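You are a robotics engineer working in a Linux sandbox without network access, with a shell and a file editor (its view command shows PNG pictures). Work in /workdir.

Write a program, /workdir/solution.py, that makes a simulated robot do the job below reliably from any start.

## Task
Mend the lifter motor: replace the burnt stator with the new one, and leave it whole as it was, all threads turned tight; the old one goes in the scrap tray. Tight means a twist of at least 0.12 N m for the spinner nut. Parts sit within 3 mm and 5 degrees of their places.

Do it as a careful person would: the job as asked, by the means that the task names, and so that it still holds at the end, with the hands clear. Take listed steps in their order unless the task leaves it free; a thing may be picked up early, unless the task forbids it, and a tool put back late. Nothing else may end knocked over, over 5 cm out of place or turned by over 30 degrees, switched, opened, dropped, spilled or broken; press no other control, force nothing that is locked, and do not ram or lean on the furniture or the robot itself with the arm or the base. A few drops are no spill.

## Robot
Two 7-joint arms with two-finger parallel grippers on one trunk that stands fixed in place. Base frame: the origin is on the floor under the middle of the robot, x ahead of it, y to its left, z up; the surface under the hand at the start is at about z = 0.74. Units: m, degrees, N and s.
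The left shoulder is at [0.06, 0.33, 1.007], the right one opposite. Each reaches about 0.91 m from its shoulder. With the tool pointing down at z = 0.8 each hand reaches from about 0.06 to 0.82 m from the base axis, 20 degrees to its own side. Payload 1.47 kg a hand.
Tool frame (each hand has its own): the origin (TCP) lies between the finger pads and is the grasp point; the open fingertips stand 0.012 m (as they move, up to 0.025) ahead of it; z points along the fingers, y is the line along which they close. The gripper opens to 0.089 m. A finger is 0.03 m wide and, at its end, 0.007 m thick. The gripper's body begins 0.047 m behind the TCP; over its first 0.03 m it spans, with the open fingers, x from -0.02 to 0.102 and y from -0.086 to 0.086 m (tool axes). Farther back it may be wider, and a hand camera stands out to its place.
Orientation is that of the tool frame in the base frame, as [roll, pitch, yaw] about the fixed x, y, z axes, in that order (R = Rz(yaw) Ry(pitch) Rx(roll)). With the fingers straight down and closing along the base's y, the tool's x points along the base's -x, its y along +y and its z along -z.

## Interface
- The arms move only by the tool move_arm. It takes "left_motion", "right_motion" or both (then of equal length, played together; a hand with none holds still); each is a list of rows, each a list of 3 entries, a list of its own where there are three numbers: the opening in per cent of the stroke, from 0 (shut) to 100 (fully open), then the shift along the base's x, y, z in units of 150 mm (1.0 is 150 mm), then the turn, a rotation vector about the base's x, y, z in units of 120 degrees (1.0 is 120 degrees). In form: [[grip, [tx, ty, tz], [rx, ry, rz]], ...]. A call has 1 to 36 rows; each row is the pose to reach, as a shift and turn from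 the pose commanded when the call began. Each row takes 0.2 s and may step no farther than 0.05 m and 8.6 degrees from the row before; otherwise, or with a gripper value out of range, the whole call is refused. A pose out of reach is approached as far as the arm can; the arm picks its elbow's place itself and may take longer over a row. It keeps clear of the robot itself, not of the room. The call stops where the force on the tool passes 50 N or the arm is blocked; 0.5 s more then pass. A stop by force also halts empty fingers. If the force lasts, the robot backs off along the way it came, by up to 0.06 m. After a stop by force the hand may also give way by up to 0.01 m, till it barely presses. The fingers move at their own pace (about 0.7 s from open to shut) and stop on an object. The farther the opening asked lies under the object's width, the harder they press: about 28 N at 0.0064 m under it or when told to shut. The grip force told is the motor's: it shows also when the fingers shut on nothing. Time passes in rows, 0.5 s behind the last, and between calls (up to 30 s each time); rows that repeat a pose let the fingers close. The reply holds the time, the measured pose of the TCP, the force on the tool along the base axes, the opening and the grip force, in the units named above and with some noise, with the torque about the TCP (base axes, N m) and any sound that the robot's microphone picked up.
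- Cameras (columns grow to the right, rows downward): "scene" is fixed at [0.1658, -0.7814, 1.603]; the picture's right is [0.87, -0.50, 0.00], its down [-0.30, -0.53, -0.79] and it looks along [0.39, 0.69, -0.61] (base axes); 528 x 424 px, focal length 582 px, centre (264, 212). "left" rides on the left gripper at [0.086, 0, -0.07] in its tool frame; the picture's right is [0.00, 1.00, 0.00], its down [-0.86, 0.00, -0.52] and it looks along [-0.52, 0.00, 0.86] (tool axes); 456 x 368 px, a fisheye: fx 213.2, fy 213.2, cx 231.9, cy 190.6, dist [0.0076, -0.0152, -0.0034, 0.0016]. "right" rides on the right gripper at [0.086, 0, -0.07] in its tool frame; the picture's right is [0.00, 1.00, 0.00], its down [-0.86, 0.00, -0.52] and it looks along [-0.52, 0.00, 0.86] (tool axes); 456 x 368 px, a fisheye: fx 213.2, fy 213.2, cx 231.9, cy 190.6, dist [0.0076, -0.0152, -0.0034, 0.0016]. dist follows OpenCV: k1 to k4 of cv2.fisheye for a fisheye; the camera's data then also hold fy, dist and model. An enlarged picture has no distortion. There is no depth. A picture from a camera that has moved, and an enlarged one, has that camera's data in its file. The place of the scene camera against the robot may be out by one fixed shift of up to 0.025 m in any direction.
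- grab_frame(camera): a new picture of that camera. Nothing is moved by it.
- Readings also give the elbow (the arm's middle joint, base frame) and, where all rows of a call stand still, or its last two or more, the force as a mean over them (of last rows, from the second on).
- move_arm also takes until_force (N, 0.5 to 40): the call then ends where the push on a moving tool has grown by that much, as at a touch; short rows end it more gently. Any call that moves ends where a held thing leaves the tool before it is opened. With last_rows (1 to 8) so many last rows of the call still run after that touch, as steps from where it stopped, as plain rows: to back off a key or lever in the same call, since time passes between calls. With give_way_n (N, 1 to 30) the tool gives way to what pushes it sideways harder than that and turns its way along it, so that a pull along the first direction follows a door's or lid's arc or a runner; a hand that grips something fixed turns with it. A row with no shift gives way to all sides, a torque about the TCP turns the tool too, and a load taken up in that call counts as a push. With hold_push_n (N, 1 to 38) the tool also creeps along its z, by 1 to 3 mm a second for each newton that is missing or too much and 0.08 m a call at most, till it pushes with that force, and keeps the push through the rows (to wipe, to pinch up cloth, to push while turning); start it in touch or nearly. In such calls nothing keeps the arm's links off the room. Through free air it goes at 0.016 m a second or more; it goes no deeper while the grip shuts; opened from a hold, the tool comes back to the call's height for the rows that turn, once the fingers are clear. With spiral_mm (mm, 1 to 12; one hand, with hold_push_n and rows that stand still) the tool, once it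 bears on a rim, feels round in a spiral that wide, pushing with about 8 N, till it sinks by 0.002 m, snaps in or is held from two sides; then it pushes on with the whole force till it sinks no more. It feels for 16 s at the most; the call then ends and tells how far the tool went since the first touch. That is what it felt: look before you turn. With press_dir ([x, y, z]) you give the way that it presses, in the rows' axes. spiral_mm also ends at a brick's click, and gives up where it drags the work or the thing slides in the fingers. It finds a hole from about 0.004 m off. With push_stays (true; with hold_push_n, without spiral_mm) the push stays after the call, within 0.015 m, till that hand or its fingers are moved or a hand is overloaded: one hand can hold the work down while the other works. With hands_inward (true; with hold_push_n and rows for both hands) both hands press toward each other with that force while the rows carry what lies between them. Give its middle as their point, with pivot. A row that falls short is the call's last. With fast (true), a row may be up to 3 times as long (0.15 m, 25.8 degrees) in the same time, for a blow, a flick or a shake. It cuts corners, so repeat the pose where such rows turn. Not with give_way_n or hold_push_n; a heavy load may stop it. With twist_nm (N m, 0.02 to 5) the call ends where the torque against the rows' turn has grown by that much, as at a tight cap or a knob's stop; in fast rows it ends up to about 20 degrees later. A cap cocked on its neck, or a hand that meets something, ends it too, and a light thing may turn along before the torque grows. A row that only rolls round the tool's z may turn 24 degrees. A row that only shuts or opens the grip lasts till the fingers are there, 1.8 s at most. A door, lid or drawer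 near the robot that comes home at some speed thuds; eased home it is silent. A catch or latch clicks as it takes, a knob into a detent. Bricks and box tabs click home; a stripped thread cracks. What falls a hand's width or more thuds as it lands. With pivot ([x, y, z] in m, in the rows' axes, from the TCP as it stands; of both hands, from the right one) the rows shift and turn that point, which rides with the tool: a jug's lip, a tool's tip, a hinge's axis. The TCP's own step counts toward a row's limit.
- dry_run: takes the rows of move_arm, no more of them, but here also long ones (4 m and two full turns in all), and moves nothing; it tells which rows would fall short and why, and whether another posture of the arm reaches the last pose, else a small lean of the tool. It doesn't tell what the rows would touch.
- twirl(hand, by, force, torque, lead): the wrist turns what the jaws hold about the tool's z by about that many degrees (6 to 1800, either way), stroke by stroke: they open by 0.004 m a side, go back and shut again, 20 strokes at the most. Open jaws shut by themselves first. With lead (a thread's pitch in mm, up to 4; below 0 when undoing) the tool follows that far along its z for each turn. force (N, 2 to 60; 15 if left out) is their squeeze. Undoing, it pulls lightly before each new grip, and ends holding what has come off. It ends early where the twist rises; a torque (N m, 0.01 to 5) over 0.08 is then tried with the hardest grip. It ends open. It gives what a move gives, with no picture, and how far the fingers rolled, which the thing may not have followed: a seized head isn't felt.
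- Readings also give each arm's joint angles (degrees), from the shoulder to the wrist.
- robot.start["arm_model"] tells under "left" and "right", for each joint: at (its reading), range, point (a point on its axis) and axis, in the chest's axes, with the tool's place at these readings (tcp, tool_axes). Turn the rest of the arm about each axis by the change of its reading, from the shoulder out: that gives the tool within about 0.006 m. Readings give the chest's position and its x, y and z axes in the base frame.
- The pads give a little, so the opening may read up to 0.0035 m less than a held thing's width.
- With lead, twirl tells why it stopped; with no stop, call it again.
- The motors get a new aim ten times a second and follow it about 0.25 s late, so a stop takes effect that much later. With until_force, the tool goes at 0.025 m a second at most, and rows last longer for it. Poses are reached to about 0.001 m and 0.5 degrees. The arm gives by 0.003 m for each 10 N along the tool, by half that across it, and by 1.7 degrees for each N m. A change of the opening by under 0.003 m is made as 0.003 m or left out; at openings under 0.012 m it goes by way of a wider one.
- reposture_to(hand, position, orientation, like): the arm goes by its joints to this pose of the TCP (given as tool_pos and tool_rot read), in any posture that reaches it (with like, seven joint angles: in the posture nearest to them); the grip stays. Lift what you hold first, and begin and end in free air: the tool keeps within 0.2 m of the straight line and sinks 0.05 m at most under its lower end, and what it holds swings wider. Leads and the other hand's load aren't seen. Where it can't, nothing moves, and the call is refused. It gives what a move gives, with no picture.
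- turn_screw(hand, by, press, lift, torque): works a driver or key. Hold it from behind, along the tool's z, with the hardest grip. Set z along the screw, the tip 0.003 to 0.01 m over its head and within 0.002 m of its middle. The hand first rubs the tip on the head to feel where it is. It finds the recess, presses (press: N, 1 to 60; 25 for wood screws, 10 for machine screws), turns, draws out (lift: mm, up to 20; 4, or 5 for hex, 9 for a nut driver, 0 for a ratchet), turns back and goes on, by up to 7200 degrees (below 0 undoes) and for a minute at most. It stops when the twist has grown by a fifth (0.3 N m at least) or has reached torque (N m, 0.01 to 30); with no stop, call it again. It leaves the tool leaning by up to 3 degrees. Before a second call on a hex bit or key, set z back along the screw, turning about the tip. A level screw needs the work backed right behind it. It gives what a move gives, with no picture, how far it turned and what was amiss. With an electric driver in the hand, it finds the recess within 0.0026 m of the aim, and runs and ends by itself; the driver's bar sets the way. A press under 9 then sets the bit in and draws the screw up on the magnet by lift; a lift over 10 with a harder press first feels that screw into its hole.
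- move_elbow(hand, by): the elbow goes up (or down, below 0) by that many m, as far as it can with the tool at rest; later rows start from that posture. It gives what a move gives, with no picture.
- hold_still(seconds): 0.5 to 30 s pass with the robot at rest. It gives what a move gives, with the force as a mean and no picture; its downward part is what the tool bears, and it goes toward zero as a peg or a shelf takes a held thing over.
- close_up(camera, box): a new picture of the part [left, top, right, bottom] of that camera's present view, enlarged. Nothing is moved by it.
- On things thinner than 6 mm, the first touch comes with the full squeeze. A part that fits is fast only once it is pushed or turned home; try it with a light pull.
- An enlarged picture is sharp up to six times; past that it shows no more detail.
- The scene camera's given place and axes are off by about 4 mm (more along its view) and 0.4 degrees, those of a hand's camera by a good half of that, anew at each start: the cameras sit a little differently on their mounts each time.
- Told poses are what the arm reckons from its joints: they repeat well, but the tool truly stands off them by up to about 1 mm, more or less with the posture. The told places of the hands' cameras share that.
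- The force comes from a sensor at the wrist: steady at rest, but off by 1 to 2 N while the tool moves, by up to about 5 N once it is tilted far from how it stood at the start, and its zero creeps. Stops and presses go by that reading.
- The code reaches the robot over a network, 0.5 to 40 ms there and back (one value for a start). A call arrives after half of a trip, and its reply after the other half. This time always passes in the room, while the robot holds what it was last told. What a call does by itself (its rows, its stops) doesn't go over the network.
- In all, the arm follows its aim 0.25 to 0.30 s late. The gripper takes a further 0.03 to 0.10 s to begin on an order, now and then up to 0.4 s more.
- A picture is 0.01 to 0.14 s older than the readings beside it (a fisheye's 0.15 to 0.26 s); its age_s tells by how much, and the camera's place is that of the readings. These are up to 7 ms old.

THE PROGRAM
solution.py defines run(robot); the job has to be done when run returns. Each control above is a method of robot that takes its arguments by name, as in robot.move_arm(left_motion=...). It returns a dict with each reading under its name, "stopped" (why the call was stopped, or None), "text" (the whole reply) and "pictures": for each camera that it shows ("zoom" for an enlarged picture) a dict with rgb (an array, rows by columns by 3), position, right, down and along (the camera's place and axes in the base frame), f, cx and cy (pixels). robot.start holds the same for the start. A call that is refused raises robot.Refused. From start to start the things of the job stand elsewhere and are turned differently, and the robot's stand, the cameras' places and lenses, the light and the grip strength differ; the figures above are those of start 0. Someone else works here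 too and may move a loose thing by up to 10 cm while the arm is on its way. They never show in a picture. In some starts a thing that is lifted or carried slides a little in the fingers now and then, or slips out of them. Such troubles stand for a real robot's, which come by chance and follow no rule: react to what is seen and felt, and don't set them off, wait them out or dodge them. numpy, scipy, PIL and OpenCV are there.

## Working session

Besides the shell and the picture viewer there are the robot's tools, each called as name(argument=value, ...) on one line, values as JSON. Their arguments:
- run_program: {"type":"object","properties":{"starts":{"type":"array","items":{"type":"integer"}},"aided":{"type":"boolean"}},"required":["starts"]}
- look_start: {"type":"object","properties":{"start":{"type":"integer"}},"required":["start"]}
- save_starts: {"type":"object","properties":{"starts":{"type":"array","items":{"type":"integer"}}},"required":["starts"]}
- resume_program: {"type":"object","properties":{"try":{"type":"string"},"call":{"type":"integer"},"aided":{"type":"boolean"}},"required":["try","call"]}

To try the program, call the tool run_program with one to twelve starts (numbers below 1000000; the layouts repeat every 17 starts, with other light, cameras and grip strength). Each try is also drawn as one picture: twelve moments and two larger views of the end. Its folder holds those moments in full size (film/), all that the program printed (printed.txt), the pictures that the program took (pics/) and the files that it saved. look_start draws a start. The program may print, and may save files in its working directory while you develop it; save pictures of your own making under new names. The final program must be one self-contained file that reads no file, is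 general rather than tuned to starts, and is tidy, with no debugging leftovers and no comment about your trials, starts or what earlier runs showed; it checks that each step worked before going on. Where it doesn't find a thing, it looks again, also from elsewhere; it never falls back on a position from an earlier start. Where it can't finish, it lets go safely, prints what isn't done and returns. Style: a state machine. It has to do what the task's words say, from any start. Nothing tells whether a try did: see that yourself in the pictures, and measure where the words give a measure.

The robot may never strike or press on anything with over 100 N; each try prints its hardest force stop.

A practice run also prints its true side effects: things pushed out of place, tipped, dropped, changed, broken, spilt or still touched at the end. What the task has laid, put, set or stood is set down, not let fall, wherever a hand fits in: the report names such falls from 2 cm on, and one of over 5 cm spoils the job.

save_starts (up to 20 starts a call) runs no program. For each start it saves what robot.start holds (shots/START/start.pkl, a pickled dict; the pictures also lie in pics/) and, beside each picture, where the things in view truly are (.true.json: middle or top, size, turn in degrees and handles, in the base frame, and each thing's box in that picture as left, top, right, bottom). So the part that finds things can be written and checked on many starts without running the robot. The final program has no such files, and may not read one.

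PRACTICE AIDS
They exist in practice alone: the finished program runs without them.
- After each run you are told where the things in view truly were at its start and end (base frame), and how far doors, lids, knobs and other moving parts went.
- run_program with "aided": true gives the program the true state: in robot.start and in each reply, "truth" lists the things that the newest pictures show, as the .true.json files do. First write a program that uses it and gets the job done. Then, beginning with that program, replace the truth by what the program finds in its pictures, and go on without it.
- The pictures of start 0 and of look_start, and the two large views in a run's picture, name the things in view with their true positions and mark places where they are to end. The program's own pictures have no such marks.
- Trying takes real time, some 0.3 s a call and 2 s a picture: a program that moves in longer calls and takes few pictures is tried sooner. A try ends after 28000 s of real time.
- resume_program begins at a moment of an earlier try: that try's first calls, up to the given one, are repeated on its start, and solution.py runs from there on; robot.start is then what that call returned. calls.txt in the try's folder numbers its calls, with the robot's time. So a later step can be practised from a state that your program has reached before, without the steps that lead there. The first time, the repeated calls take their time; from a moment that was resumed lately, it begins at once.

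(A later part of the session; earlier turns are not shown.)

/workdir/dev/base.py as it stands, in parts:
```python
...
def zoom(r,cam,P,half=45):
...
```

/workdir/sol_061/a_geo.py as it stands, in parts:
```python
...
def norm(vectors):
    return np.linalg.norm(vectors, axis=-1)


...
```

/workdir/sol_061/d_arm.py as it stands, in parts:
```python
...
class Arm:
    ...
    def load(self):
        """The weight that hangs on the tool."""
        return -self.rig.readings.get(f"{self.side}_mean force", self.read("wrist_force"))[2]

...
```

run_program(starts=[900,901,902,903,904,905,906,907,908,909,910,911])

```text
start 900: the program ran to its end; ended at 813 s after 316 calls; force stops 0; side effects: none; picture: runs/061_start900/film.png
truly, at the start (base frame, m): new stator middle [0.641, 0.005, 0.761], turned -170.0 degrees; lifter propeller middle [0.64, 0.13, 0.808], turned -90.0 degrees; propeller washer middle [0.64, 0.13, 0.816], turned -90.0 degrees; motor bell middle [0.64, 0.13, 0.804], turned -90.0 degrees; spinner nut middle [0.64, 0.13, 0.832], turned -90.0 degrees; scrap tray top [0.734, -0.065, 0.758], turned -19.0 degrees; motor boom middle [0.64, 0.196, 0.774], turned -90.0 degrees
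truly, at the end (base frame, m): new stator middle [0.641, 0.131, 0.785], turned -179.0 degrees; lifter propeller middle [0.641, 0.131, 0.808], turned -91.0 degrees; propeller washer middle [0.64, 0.131, 0.816], turned -85.0 degrees; motor bell middle [0.641, 0.131, 0.804], turned -90.0 degrees; spinner nut middle [0.641, 0.131, 0.832], turned -130.0 degrees; burnt stator middle [0.735, -0.064, 0.765], turned -49.0 degrees; scrap tray top [0.735, -0.065, 0.758], turned -19.0 degrees; orange crew t-shirt middle [0.399, -0.45, 0.77], its own corners (two of the hem, then the upper outer ends) [[0.321, -0.429, 0.742], [0.387, -0.479, 0.745], [0.386, -0.536, 0.741], [0.343, -0.361, 0.741]], the middle of its top edge [0.497, -0.475, 0.749], 18% lying open; motor boom middle [0.64, 0.196, 0.774], turned -90.0 degrees; motor repair board middle [0.641, 0.13, 0.755], turned -90.0 degrees
The motor is mended, and the burnt stator lies in the scrap tray.

start 901: the program ran to its end; ended at 786 s after 288 calls; force stops 0; side effects: none; picture: runs/061_start901/film.png
truly, at the start (base frame, m): new stator middle [0.596, -0.175, 0.761], turned 148.0 degrees; lifter propeller middle [0.64, 0.03, 0.808], turned -90.0 degrees; propeller washer middle [0.64, 0.03, 0.816], turned -90.0 degrees; motor bell middle [0.64, 0.03, 0.804], turned -90.0 degrees; spinner nut middle [0.64, 0.03, 0.832], turned -90.0 degrees; scrap tray top [0.704, -0.086, 0.758], turned 122.0 degrees; motor boom middle [0.64, 0.096, 0.774], turned -90.0 degrees; scrap tray middle [0.704, -0.086, 0.766], turned 122.0 degrees
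truly, at the end (base frame, m): new stator middle [0.641, 0.03, 0.785], turned -180.0 degrees; lifter propeller middle [0.641, 0.03, 0.808], turned -89.0 degrees; propeller washer middle [0.641, 0.03, 0.816], turned -98.0 degrees; motor bell middle [0.64, 0.03, 0.804], turned -90.0 degrees; spinner nut middle [0.64, 0.03, 0.832], turned -119.0 degrees; burnt stator middle [0.705, -0.086, 0.765], turned -87.0 degrees; scrap tray top [0.704, -0.086, 0.758], turned 122.0 degrees; orange crew t-shirt middle [0.399, -0.55, 0.77], its own corners (two of the hem, then the upper outer ends) [[0.321, -0.529, 0.742], [0.387, -0.579, 0.745], [0.386, -0.636, 0.741], [0.343, -0.461, 0.741]], the middle of its top edge [0.497, -0.575, 0.749], 18% lying open; motor boom middle [0.64, 0.095, 0.774], turned -90.0 degrees; video plug middle [0.453, 0.658, 0.746], turned 90.0 degrees; scrap tray middle [0.704, -0.086, 0.766], turned 122.0 degrees; motor repair board middle [0.64, 0.03, 0.755], turned -90.0 degrees
The motor is mended, and the burnt stator lies in the scrap tray.

start 902: the program ran to its end; ended at 812 s after 298 calls; force stops 0; side effects: none; picture: runs/061_start902/film.png
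truly, at the start (base frame, m): new stator middle [0.708, 0.103, 0.761], turned 44.0 degrees; lifter propeller middle [0.74, 0.18, 0.808], turned -90.0 degrees; propeller washer middle [0.74, 0.18, 0.816], turned -90.0 degrees; motor bell middle [0.74, 0.18, 0.804], turned -90.0 degrees; spinner nut middle [0.74, 0.18, 0.832], turned -90.0 degrees; scrap tray top [0.751, -0.054, 0.754], turned -57.0 degrees; motor boom middle [0.74, 0.245, 0.774], turned -90.0 degrees
truly, at the end (base frame, m): new stator middle [0.74, 0.181, 0.785], turned 93.0 degrees; lifter propeller middle [0.74, 0.181, 0.808], turned -90.0 degrees; propeller washer middle [0.74, 0.181, 0.816], turned -84.0 degrees; motor bell middle [0.74, 0.18, 0.804], turned -89.0 degrees; spinner nut middle [0.74, 0.18, 0.832], turned 32.0 degrees; burnt stator middle [0.752, -0.058, 0.76], turned -90.0 degrees; scrap tray top [0.751, -0.056, 0.754], turned -58.0 degrees; orange crew t-shirt middle [0.498, -0.4, 0.77], its own corners (two of the hem, then the upper outer ends) [[0.421, -0.379, 0.742], [0.487, -0.429, 0.745], [0.486, -0.486, 0.741], [0.443, -0.311, 0.741]], the middle of its top edge [0.597, -0.425, 0.749], 18% lying open; motor boom middle [0.74, 0.246, 0.774], turned -90.0 degrees; motor repair board middle [0.74, 0.18, 0.755], turned -90.0 degrees
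The motor is mended, and the burnt stator lies in the scrap tray.

start 903: the program ran to its end; ended at 802 s after 288 calls; force stops 0; side effects: none; picture: runs/061_start903/film.png
truly, at the start (base frame, m): new stator middle [0.689, -0.028, 0.761], turned -99.0 degrees; lifter propeller middle [0.69, 0.08, 0.808], turned -90.0 degrees; propeller washer middle [0.69, 0.08, 0.816], turned -90.0 degrees; motor bell middle [0.69, 0.08, 0.804], turned -90.0 degrees; spinner nut middle [0.69, 0.08, 0.832], turned -90.0 degrees; scrap tray top [0.784, 0.0, 0.758], turned -147.0 degrees; orange crew t-shirt middle [0.449, -0.5, 0.77], its own corners (two of the hem, then the upper outer ends) [[0.371, -0.479, 0.742], [0.437, -0.529, 0.745], [0.436, -0.586, 0.741], [0.393, -0.411, 0.741]], the middle of its top edge [0.547, -0.525, 0.749], 18% lying open; motor boom middle [0.69, 0.146, 0.774], turned -90.0 degrees
truly, at the end (base frame, m): lifter propeller middle [0.69, 0.079, 0.808], turned -89.0 degrees; propeller washer middle [0.69, 0.079, 0.816], turned -82.0 degrees; motor bell middle [0.69, 0.08, 0.804], turned -89.0 degrees; spinner nut middle [0.69, 0.08, 0.832], turned -17.0 degrees; burnt stator middle [0.785, -0.001, 0.765], turned -117.0 degrees; scrap tray top [0.784, 0.0, 0.758], turned -147.0 degrees; orange crew t-shirt middle [0.449, -0.5, 0.77], its own corners (two of the hem, then the upper outer ends) [[0.371, -0.479, 0.742], [0.437, -0.529, 0.745], [0.436, -0.586, 0.741], [0.393, -0.411, 0.741]], the middle of its top edge [0.547, -0.525, 0.749], 18% lying open; motor boom middle [0.69, 0.145, 0.774], turned -90.0 degrees; motor repair board middle [0.69, 0.08, 0.755], turned -90.0 degrees; video plug middle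 [0.503, 0.708, 0.746], turned 90.0 degrees
The motor is mended, and the burnt stator lies in the scrap tray.

start 904: the program ran to its end; ended at 802 s after 296 calls; force stops 0; side effects: none; picture: runs/061_start904/film.png
truly, at the start (base frame, m): new stator middle [0.682, -0.035, 0.761], turned -144.0 degrees; lifter propeller middle [0.69, 0.08, 0.808], turned -90.0 degrees; propeller washer middle [0.69, 0.08, 0.816], turned -90.0 degrees; motor bell middle [0.69, 0.08, 0.804], turned -90.0 degrees; spinner nut middle [0.69, 0.08, 0.832], turned -90.0 degrees; scrap tray top [0.773, -0.114, 0.758], turned 12.0 degrees; orange crew t-shirt middle [0.449, -0.5, 0.77], its own corners (two of the hem, then the upper outer ends) [[0.371, -0.479, 0.742], [0.437, -0.529, 0.745], [0.436, -0.586, 0.741], [0.393, -0.411, 0.741]], the middle of its top edge [0.547, -0.525, 0.749], 18% lying open; scrap tray middle [0.773, -0.114, 0.766], turned 12.0 degrees
truly, at the end (base frame, m): new stator middle [0.691, 0.08, 0.785], turned -148.0 degrees; lifter propeller middle [0.69, 0.081, 0.808], turned -90.0 degrees; propeller washer middle [0.69, 0.081, 0.816], turned -83.0 degrees; motor bell middle [0.69, 0.08, 0.804], turned -89.0 degrees; spinner nut middle [0.69, 0.08, 0.832], turned 18.0 degrees; burnt stator middle [0.773, -0.113, 0.765], turned -33.0 degrees; scrap tray top [0.773, -0.114, 0.758], turned 12.0 degrees; orange crew t-shirt middle [0.449, -0.5, 0.77], its own corners (two of the hem, then the upper outer ends) [[0.371, -0.479, 0.742], [0.437, -0.529, 0.745], [0.436, -0.586, 0.741], [0.393, -0.411, 0.741]], the middle of its top edge [0.547, -0.525, 0.749], 18% lying open; motor boom middle [0.69, 0.146, 0.774],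 turned -90.0 degrees; motor repair board middle [0.69, 0.08, 0.755], turned -90.0 degrees; video plug middle [0.503, 0.708, 0.746], turned 90.0 degrees
The motor is mended, and the burnt stator lies in the scrap tray.

start 905: the program ran to its end; ended at 825 s after 309 calls; force stops 0; side effects: none; picture: runs/061_start905/film.png
truly, at the start (base frame, m): new stator middle [0.72, -0.189, 0.756], turned 40.0 degrees; lifter propeller middle [0.64, 0.03, 0.808], turned -90.0 degrees; propeller washer middle [0.64, 0.03, 0.816], turned -90.0 degrees; motor bell middle [0.64, 0.03, 0.804], turned -90.0 degrees; spinner nut middle [0.64, 0.03, 0.832], turned -90.0 degrees; scrap tray top [0.735, -0.081, 0.758], turned -5.0 degrees; motor boom middle [0.64, 0.096, 0.774], turned -90.0 degrees
truly, at the end (base frame, m): new stator middle [0.64, 0.03, 0.785], turned 150.0 degrees; lifter propeller middle [0.641, 0.03, 0.808], turned -89.0 degrees; propeller washer middle [0.64, 0.03, 0.816], turned -107.0 degrees; motor bell middle [0.64, 0.03, 0.804], turned 150.0 degrees; spinner nut middle [0.64, 0.03, 0.832], turned -26.0 degrees; burnt stator middle [0.736, -0.081, 0.765], turned -35.0 degrees; scrap tray top [0.735, -0.081, 0.758], turned -5.0 degrees; orange crew t-shirt middle [0.399, -0.55, 0.77], its own corners (two of the hem, then the upper outer ends) [[0.321, -0.529, 0.742], [0.387, -0.579, 0.745], [0.386, -0.636, 0.741], [0.343, -0.461, 0.741]], the middle of its top edge [0.497, -0.575, 0.749], 18% lying open; motor boom middle [0.64, 0.095, 0.774], turned -90.0 degrees; video plug middle [0.453, 0.658, 0.746], turned 90.0 degrees; motor repair board middle [0.641, 0.03, 0.755], turned -90.0 degrees; scrap tray middle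 [0.735, -0.081, 0.766], turned -5.0 degrees
Setback while trying to fit the bell: the left arm stopped in row 5 (left hand): the held thing left the tool; the commanded pose is now the measured one.
The motor is mended, and the burnt stator lies in the scrap tray.

start 906: the program ran to its end; ended at 773 s after 284 calls; force stops 0; side effects: none; picture: runs/061_start906/film.png
truly, at the start (base frame, m): new stator middle [0.776, 0.071, 0.761], turned 101.0 degrees; lifter propeller middle [0.69, 0.08, 0.808], turned -90.0 degrees; propeller washer middle [0.69, 0.08, 0.816], turned -90.0 degrees; motor bell middle [0.69, 0.08, 0.804], turned -90.0 degrees; spinner nut middle [0.69, 0.08, 0.832], turned -90.0 degrees; scrap tray top [0.727, -0.155, 0.753], turned -16.0 degrees; scrap tray middle [0.727, -0.156, 0.761], turned -16.0 degrees; orange crew t-shirt middle [0.449, -0.5, 0.77], its own corners (two of the hem, then the upper outer ends) [[0.371, -0.479, 0.742], [0.437, -0.529, 0.745], [0.436, -0.586, 0.741], [0.393, -0.411, 0.741]], the middle of its top edge [0.547, -0.525, 0.749], 18% lying open; motor boom middle [0.69, 0.146, 0.774], turned -90.0 degrees; motor repair board middle [0.69, 0.08, 0.755], turned -90.0 degrees
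truly, at the end (base frame, m): new stator middle [0.69, 0.08, 0.785], turned 92.0 degrees; lifter propeller middle [0.69, 0.08, 0.808], turned -89.0 degrees; propeller washer middle [0.69, 0.081, 0.816], turned -82.0 degrees; motor bell middle [0.69, 0.08, 0.804], turned -90.0 degrees; spinner nut middle [0.69, 0.08, 0.832], turned -57.0 degrees; burnt stator middle [0.729, -0.158, 0.76], turned -45.0 degrees; scrap tray top [0.728, -0.157, 0.753], turned -15.0 degrees; orange crew t-shirt middle [0.449, -0.5, 0.77], its own corners (two of the hem, then the upper outer ends) [[0.371, -0.479, 0.742], [0.437, -0.529, 0.745], [0.436, -0.586, 0.741], [0.393, -0.411, 0.741]], the middle of its top edge [0.547, -0.525, 0.749], 18% lying open; motor boom middle [0.69, 0.146, 0.774], turned -90.0 degrees; scrap tray middle [0.728, -0.158, 0.761], turned -15.0 degrees; motor repair board middle [0.691, 0.08, 0.755], turned -90.0 degrees; video plug middle [0.503, 0.708, 0.746], turned 90.0 degrees
The motor is mended, and the burnt stator lies in the scrap tray.

start 907: the program ran to its end; ended at 781 s after 295 calls; force stops 0; side effects: none; picture: runs/061_start907/film.png
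truly, at the start (base frame, m): new stator middle [0.723, 0.141, 0.761], turned 149.0 degrees; lifter propeller middle [0.64, 0.13, 0.808], turned -90.0 degrees; propeller washer middle [0.64, 0.13, 0.816], turned -90.0 degrees; motor bell middle [0.64, 0.13, 0.804], turned -90.0 degrees; spinner nut middle [0.64, 0.13, 0.832], turned -90.0 degrees; scrap tray top [0.67, -0.109, 0.753], turned 133.0 degrees; scrap tray middle [0.67, -0.11, 0.761], turned 133.0 degrees; motor boom middle [0.64, 0.196, 0.774], turned -90.0 degrees; motor repair board middle [0.64, 0.13, 0.755], turned -90.0 degrees; orange crew t-shirt middle [0.399, -0.45, 0.77], its own corners (two of the hem, then the upper outer ends) [[0.321, -0.429, 0.742], [0.387, -0.479, 0.745], [0.386, -0.536, 0.741], [0.343, -0.361, 0.741]], the middle of its top edge [0.497, -0.475, 0.749], 18% lying open
truly, at the end (base frame, m): new stator middle [0.641, 0.131, 0.785], turned 120.0 degrees; lifter propeller middle [0.64, 0.131, 0.808], turned -89.0 degrees; propeller washer middle [0.64, 0.131, 0.816], turned -82.0 degrees; motor bell middle [0.64, 0.131, 0.804], turned -90.0 degrees; spinner nut middle [0.64, 0.131, 0.832], turned -62.0 degrees; burnt stator middle [0.672, -0.112, 0.76], turned -78.0 degrees; scrap tray top [0.67, -0.111, 0.753], turned 132.0 degrees; orange crew t-shirt middle [0.399, -0.45, 0.77], its own corners (two of the hem, then the upper outer ends) [[0.321, -0.429, 0.742], [0.387, -0.479, 0.745], [0.386, -0.536, 0.741], [0.343, -0.361, 0.741]], the middle of its top edge [0.497, -0.475, 0.749], 18% lying open; motor boom middle [0.64, 0.196, 0.774], turned -90.0 degrees; motor repair board middle [0.64, 0.13, 0.755], turned -90.0 degrees; scrap tray middle [0.67, -0.112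, 0.761], turned 132.0 degrees
The motor is mended, and the burnt stator lies in the scrap tray.

start 908: the program ran to its end; ended at 801 s after 305 calls; force stops 0; side effects: none; picture: runs/061_start908/film.png
truly, at the start (base frame, m): new stator middle [0.745, -0.095, 0.761], turned -43.0 degrees; lifter propeller middle [0.69, 0.08, 0.808], turned -90.0 degrees; propeller washer middle [0.69, 0.08, 0.816], turned -90.0 degrees; motor bell middle [0.69, 0.08, 0.804], turned -90.0 degrees; spinner nut middle [0.69, 0.08, 0.832], turned -90.0 degrees; scrap tray top [0.784, 0.05, 0.758], turned 30.0 degrees; motor boom middle [0.69, 0.146, 0.774], turned -90.0 degrees; motor repair board middle [0.69, 0.08, 0.755], turned -90.0 degrees
truly, at the end (base frame, m): lifter propeller middle [0.691, 0.08, 0.808], turned -90.0 degrees; propeller washer middle [0.691, 0.08, 0.816], turned -83.0 degrees; motor bell middle [0.69, 0.081, 0.804], turned -151.0 degrees; spinner nut middle [0.69, 0.081, 0.832], turned -37.0 degrees; burnt stator middle [0.785, 0.05, 0.765], turned -120.0 degrees; scrap tray top [0.784, 0.05, 0.758], turned 30.0 degrees; orange crew t-shirt middle [0.449, -0.5, 0.77], its own corners (two of the hem, then the upper outer ends) [[0.371, -0.479, 0.742], [0.437, -0.529, 0.745], [0.436, -0.586, 0.741], [0.393, -0.411, 0.741]], the middle of its top edge [0.547, -0.525, 0.749], 18% lying open; motor boom middle [0.69, 0.146, 0.774], turned -90.0 degrees; motor repair board middle [0.69, 0.08, 0.755], turned -90.0 degrees; video plug middle [0.503, 0.708, 0.746], turned 90.0 degrees
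Setback while trying to fit the bell: the left arm stopped in row 5 (left hand): the held thing left the tool; the commanded pose is now the measured one.
The motor is mended, and the burnt stator lies in the scrap tray.

start 909: the program ran to its end; ended at 848 s after 334 calls; force stops 0; side effects: none; picture: runs/061_start909/film.png
truly, at the start (base frame, m): new stator middle [0.605, 0.034, 0.761], turned -66.0 degrees; lifter propeller middle [0.64, 0.18, 0.808], turned -90.0 degrees; propeller washer middle [0.64, 0.18, 0.816], turned -90.0 degrees; motor bell middle [0.64, 0.18, 0.804], turned -90.0 degrees; spinner nut middle [0.64, 0.18, 0.832], turned -90.0 degrees; scrap tray top [0.713, 0.096, 0.758], turned 170.0 degrees; motor boom middle [0.64, 0.246, 0.774], turned -90.0 degrees; motor repair board middle [0.64, 0.18, 0.755], turned -90.0 degrees; scrap tray middle [0.713, 0.096, 0.766], turned 170.0 degrees; orange crew t-shirt middle [0.398, -0.4, 0.77], its own corners (two of the hem, then the upper outer ends) [[0.321, -0.379, 0.742], [0.387, -0.429, 0.745], [0.386, -0.486, 0.741], [0.343, -0.311, 0.741]], the middle of its top edge [0.497, -0.425, 0.749], 18% lying open
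truly, at the end (base frame, m): new stator middle [0.64, 0.18, 0.785], turned -61.0 degrees; lifter propeller middle [0.64, 0.18, 0.808], turned -90.0 degrees; propeller washer middle [0.64, 0.18, 0.816], turned -82.0 degrees; motor bell middle [0.64, 0.18, 0.804], turned -90.0 degrees; spinner nut middle [0.64, 0.18, 0.832], turned -159.0 degrees; burnt stator middle [0.714, 0.096, 0.765], turned -175.0 degrees; scrap tray top [0.713, 0.097, 0.758], turned 170.0 degrees; orange crew t-shirt middle [0.398, -0.4, 0.77], its own corners (two of the hem, then the upper outer ends) [[0.321, -0.379, 0.742], [0.387, -0.429, 0.745], [0.386, -0.486, 0.741], [0.343, -0.311, 0.741]], the middle of its top edge [0.497, -0.425, 0.749], 18% lying open; motor boom middle [0.64, 0.246, 0.774], turned -90.0 degrees; motor repair board middle [0.64, 0.181, 0.755], turned -90.0 degrees; scrap tray middle [0.713, 0.097, 0.766], turned 170.0 degrees
The motor is mended, and the burnt stator lies in the scrap tray.

start 910: the program ran to its end; ended at 808 s after 297 calls; force stops 0; side effects: none; picture: runs/061_start910/film.png
truly, at the start (base frame, m): new stator middle [0.689, -0.152, 0.747], turned 95.0 degrees; lifter propeller middle [0.64, 0.08, 0.808], turned -90.0 degrees; propeller washer middle [0.64, 0.08, 0.816], turned -90.0 degrees; motor bell middle [0.64, 0.08, 0.804], turned -90.0 degrees; spinner nut middle [0.64, 0.08, 0.832], turned -90.0 degrees; scrap tray top [0.728, 0.124, 0.758], turned 179.0 degrees; motor boom middle [0.64, 0.146, 0.774], turned -90.0 degrees; motor repair board middle [0.64, 0.08, 0.755], turned -90.0 degrees; scrap tray middle [0.728, 0.124, 0.766], turned 179.0 degrees
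truly, at the end (base frame, m): new stator middle [0.64, 0.08, 0.785], turned 30.0 degrees; lifter propeller middle [0.641, 0.08, 0.808], turned 90.0 degrees; propeller washer middle [0.641, 0.08, 0.816], turned -99.0 degrees; motor bell middle [0.64, 0.08, 0.804], turned -90.0 degrees; spinner nut middle [0.64, 0.08, 0.832], turned 16.0 degrees; burnt stator middle [0.728, 0.123, 0.765], turned -166.0 degrees; scrap tray top [0.728, 0.123, 0.758], turned 179.0 degrees; orange crew t-shirt middle [0.398, -0.5, 0.77], its own corners (two of the hem, then the upper outer ends) [[0.321, -0.479, 0.742], [0.387, -0.529, 0.745], [0.386, -0.586, 0.741], [0.343, -0.411, 0.741]], the middle of its top edge [0.497, -0.525, 0.749], 18% lying open; motor boom middle [0.64, 0.146, 0.774], turned -90.0 degrees; motor repair board middle [0.64, 0.08, 0.755], turned -90.0 degrees; scrap tray middle [0.728, 0.123, 0.766], turned 179.0 degrees; video plug middle [0.454, 0.708, 0.746], turned 90.0 degrees
Setback while trying to fit the propeller: the propeller is no longer where it was.
The motor is mended, and the burnt stator lies in the scrap tray.

start 911: the program ran to its end; ended at 802 s after 307 calls; force stops 0; side effects: none; picture: runs/061_start911/film.png
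truly, at the start (base frame, m): new stator middle [0.664, -0.051, 0.761], turned 103.0 degrees; lifter propeller middle [0.69, 0.08, 0.808], turned -90.0 degrees; propeller washer middle [0.69, 0.08, 0.816], turned -90.0 degrees; motor bell middle [0.69, 0.08, 0.804], turned -90.0 degrees; spinner nut middle [0.69, 0.08, 0.832], turned -90.0 degrees; scrap tray top [0.781, 0.115, 0.758], turned -143.0 degrees
truly, at the end (base frame, m): new stator middle [0.69, 0.08, 0.785], turned 120.0 degrees; lifter propeller middle [0.691, 0.08, 0.808], turned -90.0 degrees; propeller washer middle [0.691, 0.08, 0.816], turned -83.0 degrees; motor bell middle [0.69, 0.08, 0.804], turned -91.0 degrees; spinner nut middle [0.69, 0.08, 0.832], turned -70.0 degrees; burnt stator middle [0.782, 0.114, 0.765], turned -112.0 degrees; scrap tray top [0.782, 0.115, 0.758], turned -143.0 degrees; orange crew t-shirt middle [0.449, -0.5, 0.77], its own corners (two of the hem, then the upper outer ends) [[0.371, -0.479, 0.742], [0.437, -0.529, 0.745], [0.436, -0.586, 0.741], [0.393, -0.411, 0.741]], the middle of its top edge [0.547, -0.525, 0.749], 18% lying open; motor boom middle [0.69, 0.145, 0.774], turned -90.0 degrees; motor repair board middle [0.69, 0.08, 0.755], turned -90.0 degrees; video plug middle [0.503, 0.708, 0.746], turned 90.0 degrees
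The motor is mended, and the burnt stator lies in the scrap tray.
```

```bash
cd /workdir && python - <<'E'
import glob,json,cv2,numpy as np
rows=[]
for s,c in (('903',(0.69,0.08)),('908',(0.69,0.08))):
    d='runs/061_start'+s; ims=[]
    for fn in sorted(glob.glob(d+'/pics/*zoom.png')):
        p=json.load(open(fn[:-3]+'json'))
        ax=np.array([p['right'],p['down'],p['along']]); l=ax@(np.array([*c,0.80])-p['position'])
        uv=np.array([p['cx'],p['cy']])+p['f']*l[:2]/l[2]
        if p['f']/l[2]>4200 and np.linalg.norm(uv-228)<170:
            im=cv2.resize(cv2.imread(fn),(170,170)); cv2.putText(im,s+' '+fn.split('/')[-1][:3],(2,14),0,0.5,(0,255,255),1); ims.append(im)
    ims=ims[-24:]; ims+= [np.zeros((170,170,3),np.uint8)]*(24-len(ims))
    rows+=[np.hstack(ims[i:i+8]) for i in (0,8,16)]
cv2.imwrite('m.png',np.vstack(rows))
E
```

```text
(no output)
```

View /workdir/m.png

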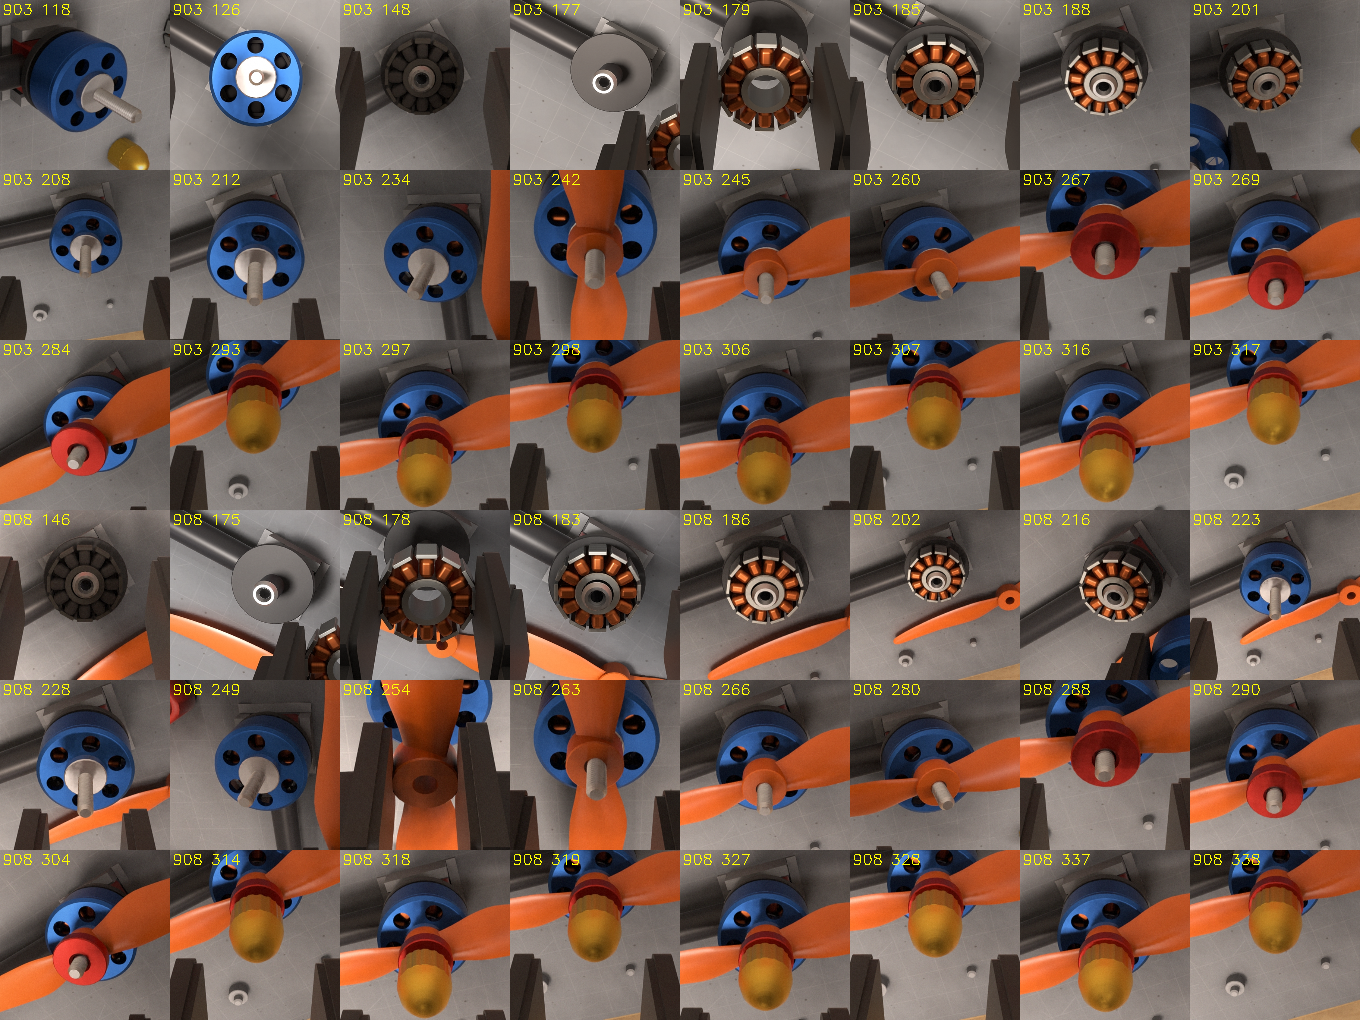

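run_program(starts=[12001,23456,34567,45678,56789,67890,78901,89012,90123,123456,234567,345678])

```text
start 12001: the program ran to its end; ended at 831 s after 310 calls; force stops 0; side effects: none; picture: runs/062_start12001/film.png
truly, at the start (base frame, m): new stator middle [0.641, 0.005, 0.761], turned -170.0 degrees; lifter propeller middle [0.64, 0.13, 0.808], turned -90.0 degrees; propeller washer middle [0.64, 0.13, 0.816], turned -90.0 degrees; motor bell middle [0.64, 0.13, 0.804], turned -90.0 degrees; spinner nut middle [0.64, 0.13, 0.832], turned -90.0 degrees; scrap tray top [0.734, -0.065, 0.758], turned -19.0 degrees; motor boom middle [0.64, 0.195, 0.774], turned -90.0 degrees; motor repair board middle [0.64, 0.13, 0.755], turned -90.0 degrees
truly, at the end (base frame, m): lifter propeller middle [0.641, 0.131, 0.808], turned -90.0 degrees; propeller washer middle [0.641, 0.131, 0.816], turned -83.0 degrees; motor bell middle [0.64, 0.131, 0.804], turned -91.0 degrees; spinner nut middle [0.64, 0.131, 0.832], turned 35.0 degrees; burnt stator middle [0.735, -0.065, 0.765], turned -44.0 degrees; scrap tray top [0.734, -0.065, 0.758], turned -19.0 degrees; orange crew t-shirt middle [0.398, -0.45, 0.77], its own corners (two of the hem, then the upper outer ends) [[0.321, -0.429, 0.742], [0.387, -0.479, 0.745], [0.386, -0.536, 0.741], [0.343, -0.361, 0.741]], the middle of its top edge [0.497, -0.475, 0.749], 18% lying open; motor boom middle [0.64, 0.196, 0.774], turned -90.0 degrees; motor repair board middle [0.641, 0.13, 0.755], turned -90.0 degrees
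The motor is mended, and the burnt stator lies in the scrap tray.

start 23456: the program ran to its end; ended at 790 s after 285 calls; force stops 0; side effects: none; picture: runs/062_start23456/film.png
truly, at the start (base frame, m): new stator middle [0.682, -0.141, 0.755], turned 50.0 degrees; lifter propeller middle [0.69, 0.08, 0.808], turned -90.0 degrees; propeller washer middle [0.69, 0.08, 0.816], turned -90.0 degrees; motor bell middle [0.69, 0.08, 0.804], turned -90.0 degrees; spinner nut middle [0.69, 0.08, 0.832], turned -90.0 degrees; scrap tray top [0.769, -0.013, 0.758], turned 41.0 degrees; motor boom middle [0.69, 0.146, 0.774], turned -90.0 degrees; motor repair board middle [0.69, 0.08, 0.755], turned -90.0 degrees
truly, at the end (base frame, m): new stator middle [0.69, 0.08, 0.785], turned 179.0 degrees; lifter propeller middle [0.691, 0.08, 0.808], turned -90.0 degrees; propeller washer middle [0.69, 0.08, 0.816], turned -83.0 degrees; motor bell middle [0.69, 0.08, 0.804], turned -90.0 degrees; spinner nut middle [0.69, 0.08, 0.832], turned -54.0 degrees; burnt stator middle [0.77, -0.014, 0.765], turned -109.0 degrees; scrap tray top [0.769, -0.013, 0.758], turned 41.0 degrees; orange crew t-shirt middle [0.449, -0.5, 0.77], its own corners (two of the hem, then the upper outer ends) [[0.371, -0.479, 0.742], [0.437, -0.529, 0.745], [0.436, -0.586, 0.741], [0.393, -0.411, 0.741]], the middle of its top edge [0.547, -0.525, 0.749], 18% lying open; motor boom middle [0.69, 0.146, 0.774], turned -90.0 degrees; motor repair board middle [0.69, 0.08, 0.755], turned -90.0 degrees; video plug middle [0.503, 0.708, 0.746], turned 90.0 degrees
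The motor is mended, and the burnt stator lies in the scrap tray.

start 34567: the program ran to its end; ended at 804 s after 308 calls; force stops 0; side effects: none; picture: runs/062_start34567/film.png
truly, at the start (base frame, m): new stator middle [0.723, 0.141, 0.761], turned 149.0 degrees; lifter propeller middle [0.64, 0.13, 0.808], turned -90.0 degrees; propeller washer middle [0.64, 0.13, 0.816], turned -90.0 degrees; motor bell middle [0.64, 0.13, 0.804], turned -90.0 degrees; spinner nut middle [0.64, 0.13, 0.832], turned -90.0 degrees; scrap tray top [0.67, -0.109, 0.753], turned 133.0 degrees; scrap tray middle [0.67, -0.11, 0.761], turned 133.0 degrees; motor repair board middle [0.64, 0.13, 0.755], turned -90.0 degrees; motor boom middle [0.64, 0.196, 0.774], turned -90.0 degrees
truly, at the end (base frame, m): new stator middle [0.641, 0.13, 0.785], turned 151.0 degrees; lifter propeller middle [0.641, 0.13, 0.808], turned -90.0 degrees; propeller washer middle [0.641, 0.13, 0.816], turned -82.0 degrees; motor bell middle [0.64, 0.13, 0.804], turned -90.0 degrees; spinner nut middle [0.64, 0.13, 0.832], turned 2.0 degrees; burnt stator middle [0.67, -0.112, 0.76], turned -78.0 degrees; scrap tray top [0.67, -0.111, 0.753], turned 133.0 degrees; orange crew t-shirt middle [0.399, -0.45, 0.77], its own corners (two of the hem, then the upper outer ends) [[0.321, -0.429, 0.742], [0.387, -0.479, 0.745], [0.386, -0.536, 0.741], [0.343, -0.361, 0.741]], the middle of its top edge [0.497, -0.475, 0.749], 18% lying open; motor boom middle [0.64, 0.195, 0.774], turned -90.0 degrees; motor repair board middle [0.64, 0.13, 0.755], turned -90.0 degrees; scrap tray middle [0.67, -0.112, 0.761], turned 133.0 degrees
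Setback while trying to fit the new stator: the left arm stopped in row 5 (left hand): the held thing left the tool; the commanded pose is now the measured one.
The motor is mended, and the burnt stator lies in the scrap tray.

start 45678: the program ran to its end; ended at 779 s after 299 calls; force stops 0; side effects: none; picture: runs/062_start45678/film.png
truly, at the start (base frame, m): new stator middle [0.641, 0.005, 0.761], turned -170.0 degrees; lifter propeller middle [0.64, 0.13, 0.808], turned -90.0 degrees; propeller washer middle [0.64, 0.13, 0.816], turned -90.0 degrees; motor bell middle [0.64, 0.13, 0.804], turned -90.0 degrees; spinner nut middle [0.64, 0.13, 0.832], turned -90.0 degrees; scrap tray top [0.734, -0.065, 0.758], turned -19.0 degrees; motor boom middle [0.64, 0.196, 0.774], turned -90.0 degrees; orange crew t-shirt middle [0.399, -0.45, 0.77], its own corners (two of the hem, then the upper outer ends) [[0.321, -0.429, 0.742], [0.387, -0.479, 0.745], [0.386, -0.536, 0.741], [0.343, -0.361, 0.741]], the middle of its top edge [0.497, -0.475, 0.749], 18% lying open; scrap tray middle [0.734, -0.065, 0.766], turned -19.0 degrees; motor repair board middle [0.64, 0.13, 0.755], turned -90.0 degrees
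truly, at the end (base frame, m): new stator middle [0.64, 0.13, 0.785], turned -179.0 degrees; lifter propeller middle [0.64, 0.131, 0.808], turned -89.0 degrees; propeller washer middle [0.64, 0.13, 0.816], turned -98.0 degrees; motor bell middle [0.64, 0.13, 0.804], turned -91.0 degrees; spinner nut middle [0.64, 0.13, 0.832], turned -134.0 degrees; burnt stator middle [0.735, -0.064, 0.765], turned -49.0 degrees; scrap tray top [0.734, -0.065, 0.758], turned -19.0 degrees; orange crew t-shirt middle [0.399, -0.45, 0.77], its own corners (two of the hem, then the upper outer ends) [[0.321, -0.429, 0.742], [0.387, -0.479, 0.745], [0.386, -0.536, 0.741], [0.343, -0.361, 0.741]], the middle of its top edge [0.497, -0.475, 0.749], 18% lying open; motor boom middle [0.64, 0.196, 0.774], turned -90.0 degrees; motor repair board middle [0.64, 0.13, 0.755], turned -90.0 degrees
Setback while trying to lift off the washer: the left hand was stopped on its way down.
The motor is mended, and the burnt stator lies in the scrap tray.

start 56789: the program ran to its end; ended at 783 s after 282 calls; force stops 0; side effects: none; picture: runs/062_start56789/film.png
truly, at the start (base frame, m): new stator middle [0.689, -0.152, 0.747], turned 95.0 degrees; lifter propeller middle [0.64, 0.08, 0.808], turned -90.0 degrees; motor bell middle [0.64, 0.08, 0.804], turned -90.0 degrees; spinner nut middle [0.64, 0.08, 0.832], turned -90.0 degrees; scrap tray top [0.728, 0.124, 0.758], turned 179.0 degrees; motor boom middle [0.64, 0.146, 0.774], turned -90.0 degrees; motor repair board middle [0.64, 0.08, 0.755], turned -90.0 degrees; scrap tray middle [0.728, 0.124, 0.766], turned 179.0 degrees
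truly, at the end (base frame, m): new stator middle [0.64, 0.081, 0.785], turned 29.0 degrees; lifter propeller middle [0.641, 0.081, 0.808], turned -90.0 degrees; propeller washer middle [0.641, 0.08, 0.816], turned -96.0 degrees; motor bell middle [0.64, 0.08, 0.804], turned -90.0 degrees; spinner nut middle [0.64, 0.08, 0.832], turned -17.0 degrees; burnt stator middle [0.728, 0.124, 0.765], turned -166.0 degrees; scrap tray top [0.728, 0.124, 0.758], turned 179.0 degrees; orange crew t-shirt middle [0.399, -0.5, 0.77], its own corners (two of the hem, then the upper outer ends) [[0.321, -0.479, 0.742], [0.387, -0.529, 0.745], [0.386, -0.586, 0.741], [0.343, -0.411, 0.741]], the middle of its top edge [0.497, -0.525, 0.749], 18% lying open; motor boom middle [0.64, 0.146, 0.774], turned -90.0 degrees; motor repair board middle [0.64, 0.08, 0.755], turned -90.0 degrees; scrap tray middle [0.728, 0.124, 0.766], turned 179.0 degrees; video plug middle [0.453, 0.708, 0.746], turned 90.0 degrees
The motor is mended, and the burnt stator lies in the scrap tray.

start 67890: the program ran to its end; ended at 978 s after 402 calls; force stops 0; side effects: none; picture: runs/062_start67890/film.png
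truly, at the start (base frame, m): new stator middle [0.689, -0.152, 0.747], turned 95.0 degrees; lifter propeller middle [0.64, 0.08, 0.808], turned -90.0 degrees; propeller washer middle [0.64, 0.08, 0.816], turned -90.0 degrees; motor bell middle [0.64, 0.08, 0.804], turned -90.0 degrees; spinner nut middle [0.64, 0.08, 0.832], turned -90.0 degrees; scrap tray top [0.728, 0.124, 0.758], turned 179.0 degrees; motor boom middle [0.64, 0.146, 0.774], turned -90.0 degrees; motor repair board middle [0.64, 0.08, 0.755], turned -90.0 degrees; scrap tray middle [0.728, 0.124, 0.766], turned 179.0 degrees
truly, at the end (base frame, m): new stator middle [0.641, 0.08, 0.785], turned 30.0 degrees; lifter propeller middle [0.64, 0.08, 0.808], turned -90.0 degrees; propeller washer middle [0.641, 0.08, 0.816], turned -98.0 degrees; motor bell middle [0.641, 0.08, 0.804], turned -90.0 degrees; spinner nut middle [0.641, 0.08, 0.832], turned -78.0 degrees; burnt stator middle [0.728, 0.122, 0.765], turned -166.0 degrees; scrap tray top [0.728, 0.123, 0.758], turned 179.0 degrees; orange crew t-shirt middle [0.398, -0.5, 0.77], its own corners (two of the hem, then the upper outer ends) [[0.321, -0.479, 0.742], [0.387, -0.529, 0.744], [0.386, -0.586, 0.741], [0.343, -0.411, 0.741]], the middle of its top edge [0.497, -0.525, 0.749], 18% lying open; motor boom middle [0.64, 0.145, 0.774], turned -90.0 degrees; motor repair board middle [0.641, 0.08, 0.755], turned -90.0 degrees; scrap tray middle [0.728, 0.123, 0.766], turned 179.0 degrees; video plug middle [0.454, 0.708, 0.746], turned 90.0 degrees
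Setback while trying to pull off the bell: the right arm stopped in row 6 (right hand): the held thing left the tool; the commanded pose is now the measured one.
Setback while trying to stand the bell up: the bell is no longer where it was.
Setback while trying to stand the bell up: the bell did not come down where it should.
The motor is mended, and the burnt stator lies in the scrap tray.

start 78901: the program ran to its end; ended at 813 s after 305 calls; force stops 0; side effects: none; picture: runs/062_start78901/film.png
truly, at the start (base frame, m): new stator middle [0.72, -0.189, 0.756], turned 40.0 degrees; lifter propeller middle [0.64, 0.03, 0.808], turned -90.0 degrees; propeller washer middle [0.64, 0.03, 0.816], turned -90.0 degrees; motor bell middle [0.64, 0.03, 0.804], turned -90.0 degrees; spinner nut middle [0.64, 0.03, 0.832], turned -90.0 degrees; scrap tray top [0.735, -0.081, 0.758], turned -5.0 degrees; motor boom middle [0.64, 0.096, 0.774], turned -90.0 degrees; motor repair board middle [0.64, 0.03, 0.755], turned -90.0 degrees
truly, at the end (base frame, m): new stator middle [0.64, 0.03, 0.785], turned 180.0 degrees; lifter propeller middle [0.641, 0.031, 0.808], turned -90.0 degrees; propeller washer middle [0.641, 0.031, 0.816], turned -97.0 degrees; motor bell middle [0.64, 0.03, 0.804], turned -90.0 degrees; spinner nut middle [0.64, 0.03, 0.832], turned -90.0 degrees; burnt stator middle [0.737, -0.081, 0.765], turned -43.0 degrees; scrap tray top [0.736, -0.081, 0.758], turned -5.0 degrees; orange crew t-shirt middle [0.399, -0.55, 0.77], its own corners (two of the hem, then the upper outer ends) [[0.321, -0.529, 0.742], [0.387, -0.579, 0.745], [0.386, -0.636, 0.741], [0.343, -0.461, 0.741]], the middle of its top edge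 [0.497, -0.575, 0.749], 18% lying open; motor boom middle [0.64, 0.096, 0.774], turned -90.0 degrees; video plug middle [0.453, 0.658, 0.746], turned 90.0 degrees; motor repair board middle [0.641, 0.03, 0.755], turned -90.0 degrees; scrap tray middle [0.736, -0.081, 0.766], turned -5.0 degrees
The motor is mended, and the burnt stator lies in the scrap tray.

start 89012: the program ran to its end; ended at 812 s after 303 calls; force stops 0; side effects: none; picture: runs/062_start89012/film.png
truly, at the start (base frame, m): new stator middle [0.596, -0.175, 0.761], turned 148.0 degrees; lifter propeller middle [0.64, 0.03, 0.808], turned -90.0 degrees; propeller washer middle [0.64, 0.03, 0.816], turned -90.0 degrees; motor bell middle [0.64, 0.03, 0.804], turned -90.0 degrees; spinner nut middle [0.64, 0.03, 0.832], turned -90.0 degrees; scrap tray top [0.704, -0.086, 0.758], turned 122.0 degrees; motor boom middle [0.64, 0.096, 0.774], turned -90.0 degrees; scrap tray middle [0.704, -0.086, 0.766], turned 122.0 degrees; motor repair board middle [0.64, 0.03, 0.755], turned -90.0 degrees; orange crew t-shirt middle [0.399, -0.55, 0.77], its own corners (two of the hem, then the upper outer ends) [[0.321, -0.529, 0.742], [0.387, -0.579, 0.745], [0.386, -0.636, 0.741], [0.343, -0.461, 0.741]], the middle of its top edge [0.497, -0.575, 0.749], 18% lying open
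truly, at the end (base frame, m): new stator middle [0.641, 0.031, 0.785], turned 180.0 degrees; lifter propeller middle [0.641, 0.031, 0.808], turned -89.0 degrees; propeller washer middle [0.64, 0.031, 0.816], turned -97.0 degrees; motor bell middle [0.64, 0.031, 0.804], turned -90.0 degrees; spinner nut middle [0.64, 0.031, 0.832], turned 18.0 degrees; burnt stator middle [0.705, -0.085, 0.765], turned -81.0 degrees; scrap tray top [0.704, -0.086, 0.758], turned 122.0 degrees; orange crew t-shirt middle [0.399, -0.55, 0.77], its own corners (two of the hem, then the upper outer ends) [[0.321, -0.529, 0.742], [0.387, -0.579, 0.745], [0.386, -0.636, 0.741], [0.343, -0.461, 0.741]], the middle of its top edge [0.497, -0.575, 0.749], 18% lying open; motor boom middle [0.64, 0.096, 0.774], turned -90.0 degrees; video plug middle [0.453, 0.658, 0.746], turned 90.0 degrees; scrap tray middle [0.704, -0.086, 0.766], turned 122.0 degrees; motor repair board middle [0.64, 0.03, 0.755], turned -90.0 degrees
The motor is mended, and the burnt stator lies in the scrap tray.

start 90123: the program ran to its end; ended at 806 s after 294 calls; force stops 0; side effects: none; picture: runs/062_start90123/film.png
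truly, at the start (base frame, m): new stator middle [0.723, 0.141, 0.761], turned 149.0 degrees; lifter propeller middle [0.64, 0.13, 0.808], turned -90.0 degrees; motor bell middle [0.64, 0.13, 0.804], turned -90.0 degrees; spinner nut middle [0.64, 0.13, 0.832], turned -90.0 degrees; scrap tray top [0.67, -0.109, 0.753], turned 133.0 degrees; scrap tray middle [0.67, -0.111, 0.761], turned 133.0 degrees; orange crew t-shirt middle [0.398, -0.45, 0.77], its own corners (two of the hem, then the upper outer ends) [[0.321, -0.429, 0.742], [0.387, -0.479, 0.745], [0.386, -0.536, 0.741], [0.343, -0.361, 0.741]], the middle of its top edge [0.497, -0.475, 0.749], 18% lying open; motor repair board middle [0.64, 0.13, 0.755], turned -90.0 degrees; motor boom middle [0.64, 0.195, 0.774], turned -90.0 degrees
truly, at the end (base frame, m): new stator middle [0.641, 0.13, 0.785], turned 121.0 degrees; lifter propeller middle [0.641, 0.13, 0.808], turned -90.0 degrees; propeller washer middle [0.641, 0.13, 0.816], turned -83.0 degrees; motor bell middle [0.64, 0.13, 0.804], turned -90.0 degrees; spinner nut middle [0.64, 0.13, 0.832], turned -40.0 degrees; burnt stator middle [0.67, -0.112, 0.76], turned -78.0 degrees; scrap tray top [0.67, -0.111, 0.753], turned 133.0 degrees; orange crew t-shirt middle [0.398, -0.45, 0.77], its own corners (two of the hem, then the upper outer ends) [[0.321, -0.429, 0.742], [0.387, -0.479, 0.745], [0.386, -0.536, 0.741], [0.343, -0.361, 0.741]], the middle of its top edge [0.497, -0.475, 0.749], 18% lying open; motor boom middle [0.64, 0.196, 0.774], turned -90.0 degrees; motor repair board middle [0.64, 0.13, 0.755], turned -90.0 degrees; scrap tray middle [0.67, -0.112, 0.761], turned 133.0 degrees
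The motor is mended, and the burnt stator lies in the scrap tray.

start 123456: the program ran to its end; ended at 789 s after 294 calls; force stops 0; side effects: none; picture: runs/062_start123456/film.png
truly, at the start (base frame, m): new stator middle [0.689, -0.028, 0.761], turned -99.0 degrees; lifter propeller middle [0.69, 0.08, 0.808], turned -90.0 degrees; propeller washer middle [0.69, 0.08, 0.816], turned -90.0 degrees; motor bell middle [0.69, 0.08, 0.804], turned -90.0 degrees; spinner nut middle [0.69, 0.08, 0.832], turned -90.0 degrees; scrap tray top [0.784, 0.0, 0.758], turned -147.0 degrees; motor boom middle [0.69, 0.146, 0.774], turned -90.0 degrees
truly, at the end (base frame, m): new stator middle [0.69, 0.08, 0.785], turned -120.0 degrees; lifter propeller middle [0.69, 0.08, 0.808], turned -89.0 degrees; propeller washer middle [0.691, 0.08, 0.816], turned -82.0 degrees; motor bell middle [0.69, 0.08, 0.804], turned -90.0 degrees; spinner nut middle [0.69, 0.08, 0.832], turned -78.0 degrees; burnt stator middle [0.784, 0.0, 0.765], turned -117.0 degrees; scrap tray top [0.784, 0.0, 0.758], turned -147.0 degrees; orange crew t-shirt middle [0.449, -0.5, 0.77], its own corners (two of the hem, then the upper outer ends) [[0.371, -0.479, 0.742], [0.437, -0.529, 0.745], [0.436, -0.586, 0.741], [0.393, -0.411, 0.741]], the middle of its top edge [0.547, -0.525, 0.749], 18% lying open; motor boom middle [0.69, 0.146, 0.774], turned -90.0 degrees; motor repair board middle [0.69, 0.08, 0.755], turned -90.0 degrees; video plug middle [0.503, 0.708, 0.746], turned 90.0 degrees
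The motor is mended, and the burnt stator lies in the scrap tray.

start 234567: the program ran to its end; ended at 816 s after 307 calls; force stops 0; side effects: none; picture: runs/062_start234567/film.png
truly, at the start (base frame, m): new stator middle [0.708, 0.103, 0.761], turned 44.0 degrees; lifter propeller middle [0.74, 0.18, 0.808], turned -90.0 degrees; propeller washer middle [0.74, 0.18, 0.816], turned -90.0 degrees; motor bell middle [0.74, 0.18, 0.804], turned -90.0 degrees; spinner nut middle [0.74, 0.18, 0.832], turned -90.0 degrees; scrap tray top [0.751, -0.054, 0.754], turned -57.0 degrees
truly, at the end (base frame, m): new stator middle [0.74, 0.18, 0.785], turned 122.0 degrees; lifter propeller middle [0.74, 0.181, 0.808], turned -90.0 degrees; propeller washer middle [0.74, 0.18, 0.816], turned -81.0 degrees; motor bell middle [0.74, 0.18, 0.804], turned -90.0 degrees; spinner nut middle [0.74, 0.18, 0.832], turned -2.0 degrees; burnt stator middle [0.752, -0.058, 0.76], turned -89.0 degrees; scrap tray top [0.751, -0.056, 0.754], turned -58.0 degrees; orange crew t-shirt middle [0.498, -0.4, 0.77], its own corners (two of the hem, then the upper outer ends) [[0.421, -0.379, 0.742], [0.487, -0.429, 0.745], [0.486, -0.486, 0.741], [0.443, -0.311, 0.741]], the middle of its top edge [0.597, -0.425, 0.749], 18% lying open; motor boom middle [0.74, 0.246, 0.774], turned -90.0 degrees; motor repair board middle [0.74, 0.18, 0.755], turned -90.0 degrees
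The motor is mended, and the burnt stator lies in the scrap tray.

start 345678: the program ran to its end; ended at 876 s after 326 calls; force stops 0; side effects: none; picture: runs/062_start345678/film.png
truly, at the start (base frame, m): new stator middle [0.596, -0.175, 0.761], turned 148.0 degrees; lifter propeller middle [0.64, 0.03, 0.808], turned -90.0 degrees; propeller washer middle [0.64, 0.03, 0.816], turned -90.0 degrees; motor bell middle [0.64, 0.03, 0.804], turned -90.0 degrees; spinner nut middle [0.64, 0.03, 0.832], turned -90.0 degrees; scrap tray top [0.704, -0.086, 0.758], turned 122.0 degrees; motor boom middle [0.64, 0.096, 0.774], turned -90.0 degrees; motor repair board middle [0.64, 0.03, 0.755], turned -90.0 degrees; scrap tray middle [0.704, -0.086, 0.766], turned 122.0 degrees; orange crew t-shirt middle [0.399, -0.55, 0.77], its own corners (two of the hem, then the upper outer ends) [[0.321, -0.529, 0.742], [0.387, -0.579, 0.745], [0.386, -0.636, 0.741], [0.343, -0.461, 0.741]], the middle of its top edge [0.497, -0.575, 0.749], 18% lying open
truly, at the end (base frame, m): new stator middle [0.641, 0.03, 0.785], turned -179.0 degrees; lifter propeller middle [0.641, 0.03, 0.808], turned -89.0 degrees; propeller washer middle [0.64, 0.03, 0.816], turned 156.0 degrees; motor bell middle [0.641, 0.03, 0.804], turned -93.0 degrees; spinner nut middle [0.641, 0.03, 0.832], turned -88.0 degrees; burnt stator middle [0.705, -0.086, 0.765], turned -88.0 degrees; scrap tray top [0.705, -0.086, 0.758], turned 122.0 degrees; orange crew t-shirt middle [0.399, -0.55, 0.77], its own corners (two of the hem, then the upper outer ends) [[0.321, -0.529, 0.742], [0.387, -0.579, 0.745], [0.386, -0.636, 0.741], [0.343, -0.461, 0.741]], the middle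 of its top edge [0.497, -0.575, 0.749], 18% lying open; motor boom middle [0.641, 0.095, 0.774], turned -90.0 degrees; video plug middle [0.453, 0.658, 0.746], turned 90.0 degrees; scrap tray middle [0.705, -0.086, 0.766], turned 122.0 degrees; motor repair board middle [0.641, 0.03, 0.755], turned -90.0 degrees
Setback while trying to pull off the bell: the bell slipped out of the fingers.
Setback while trying to fit the washer: the washer is no longer where it was.
The motor is mended, and the burnt stator lies in the scrap tray.
```

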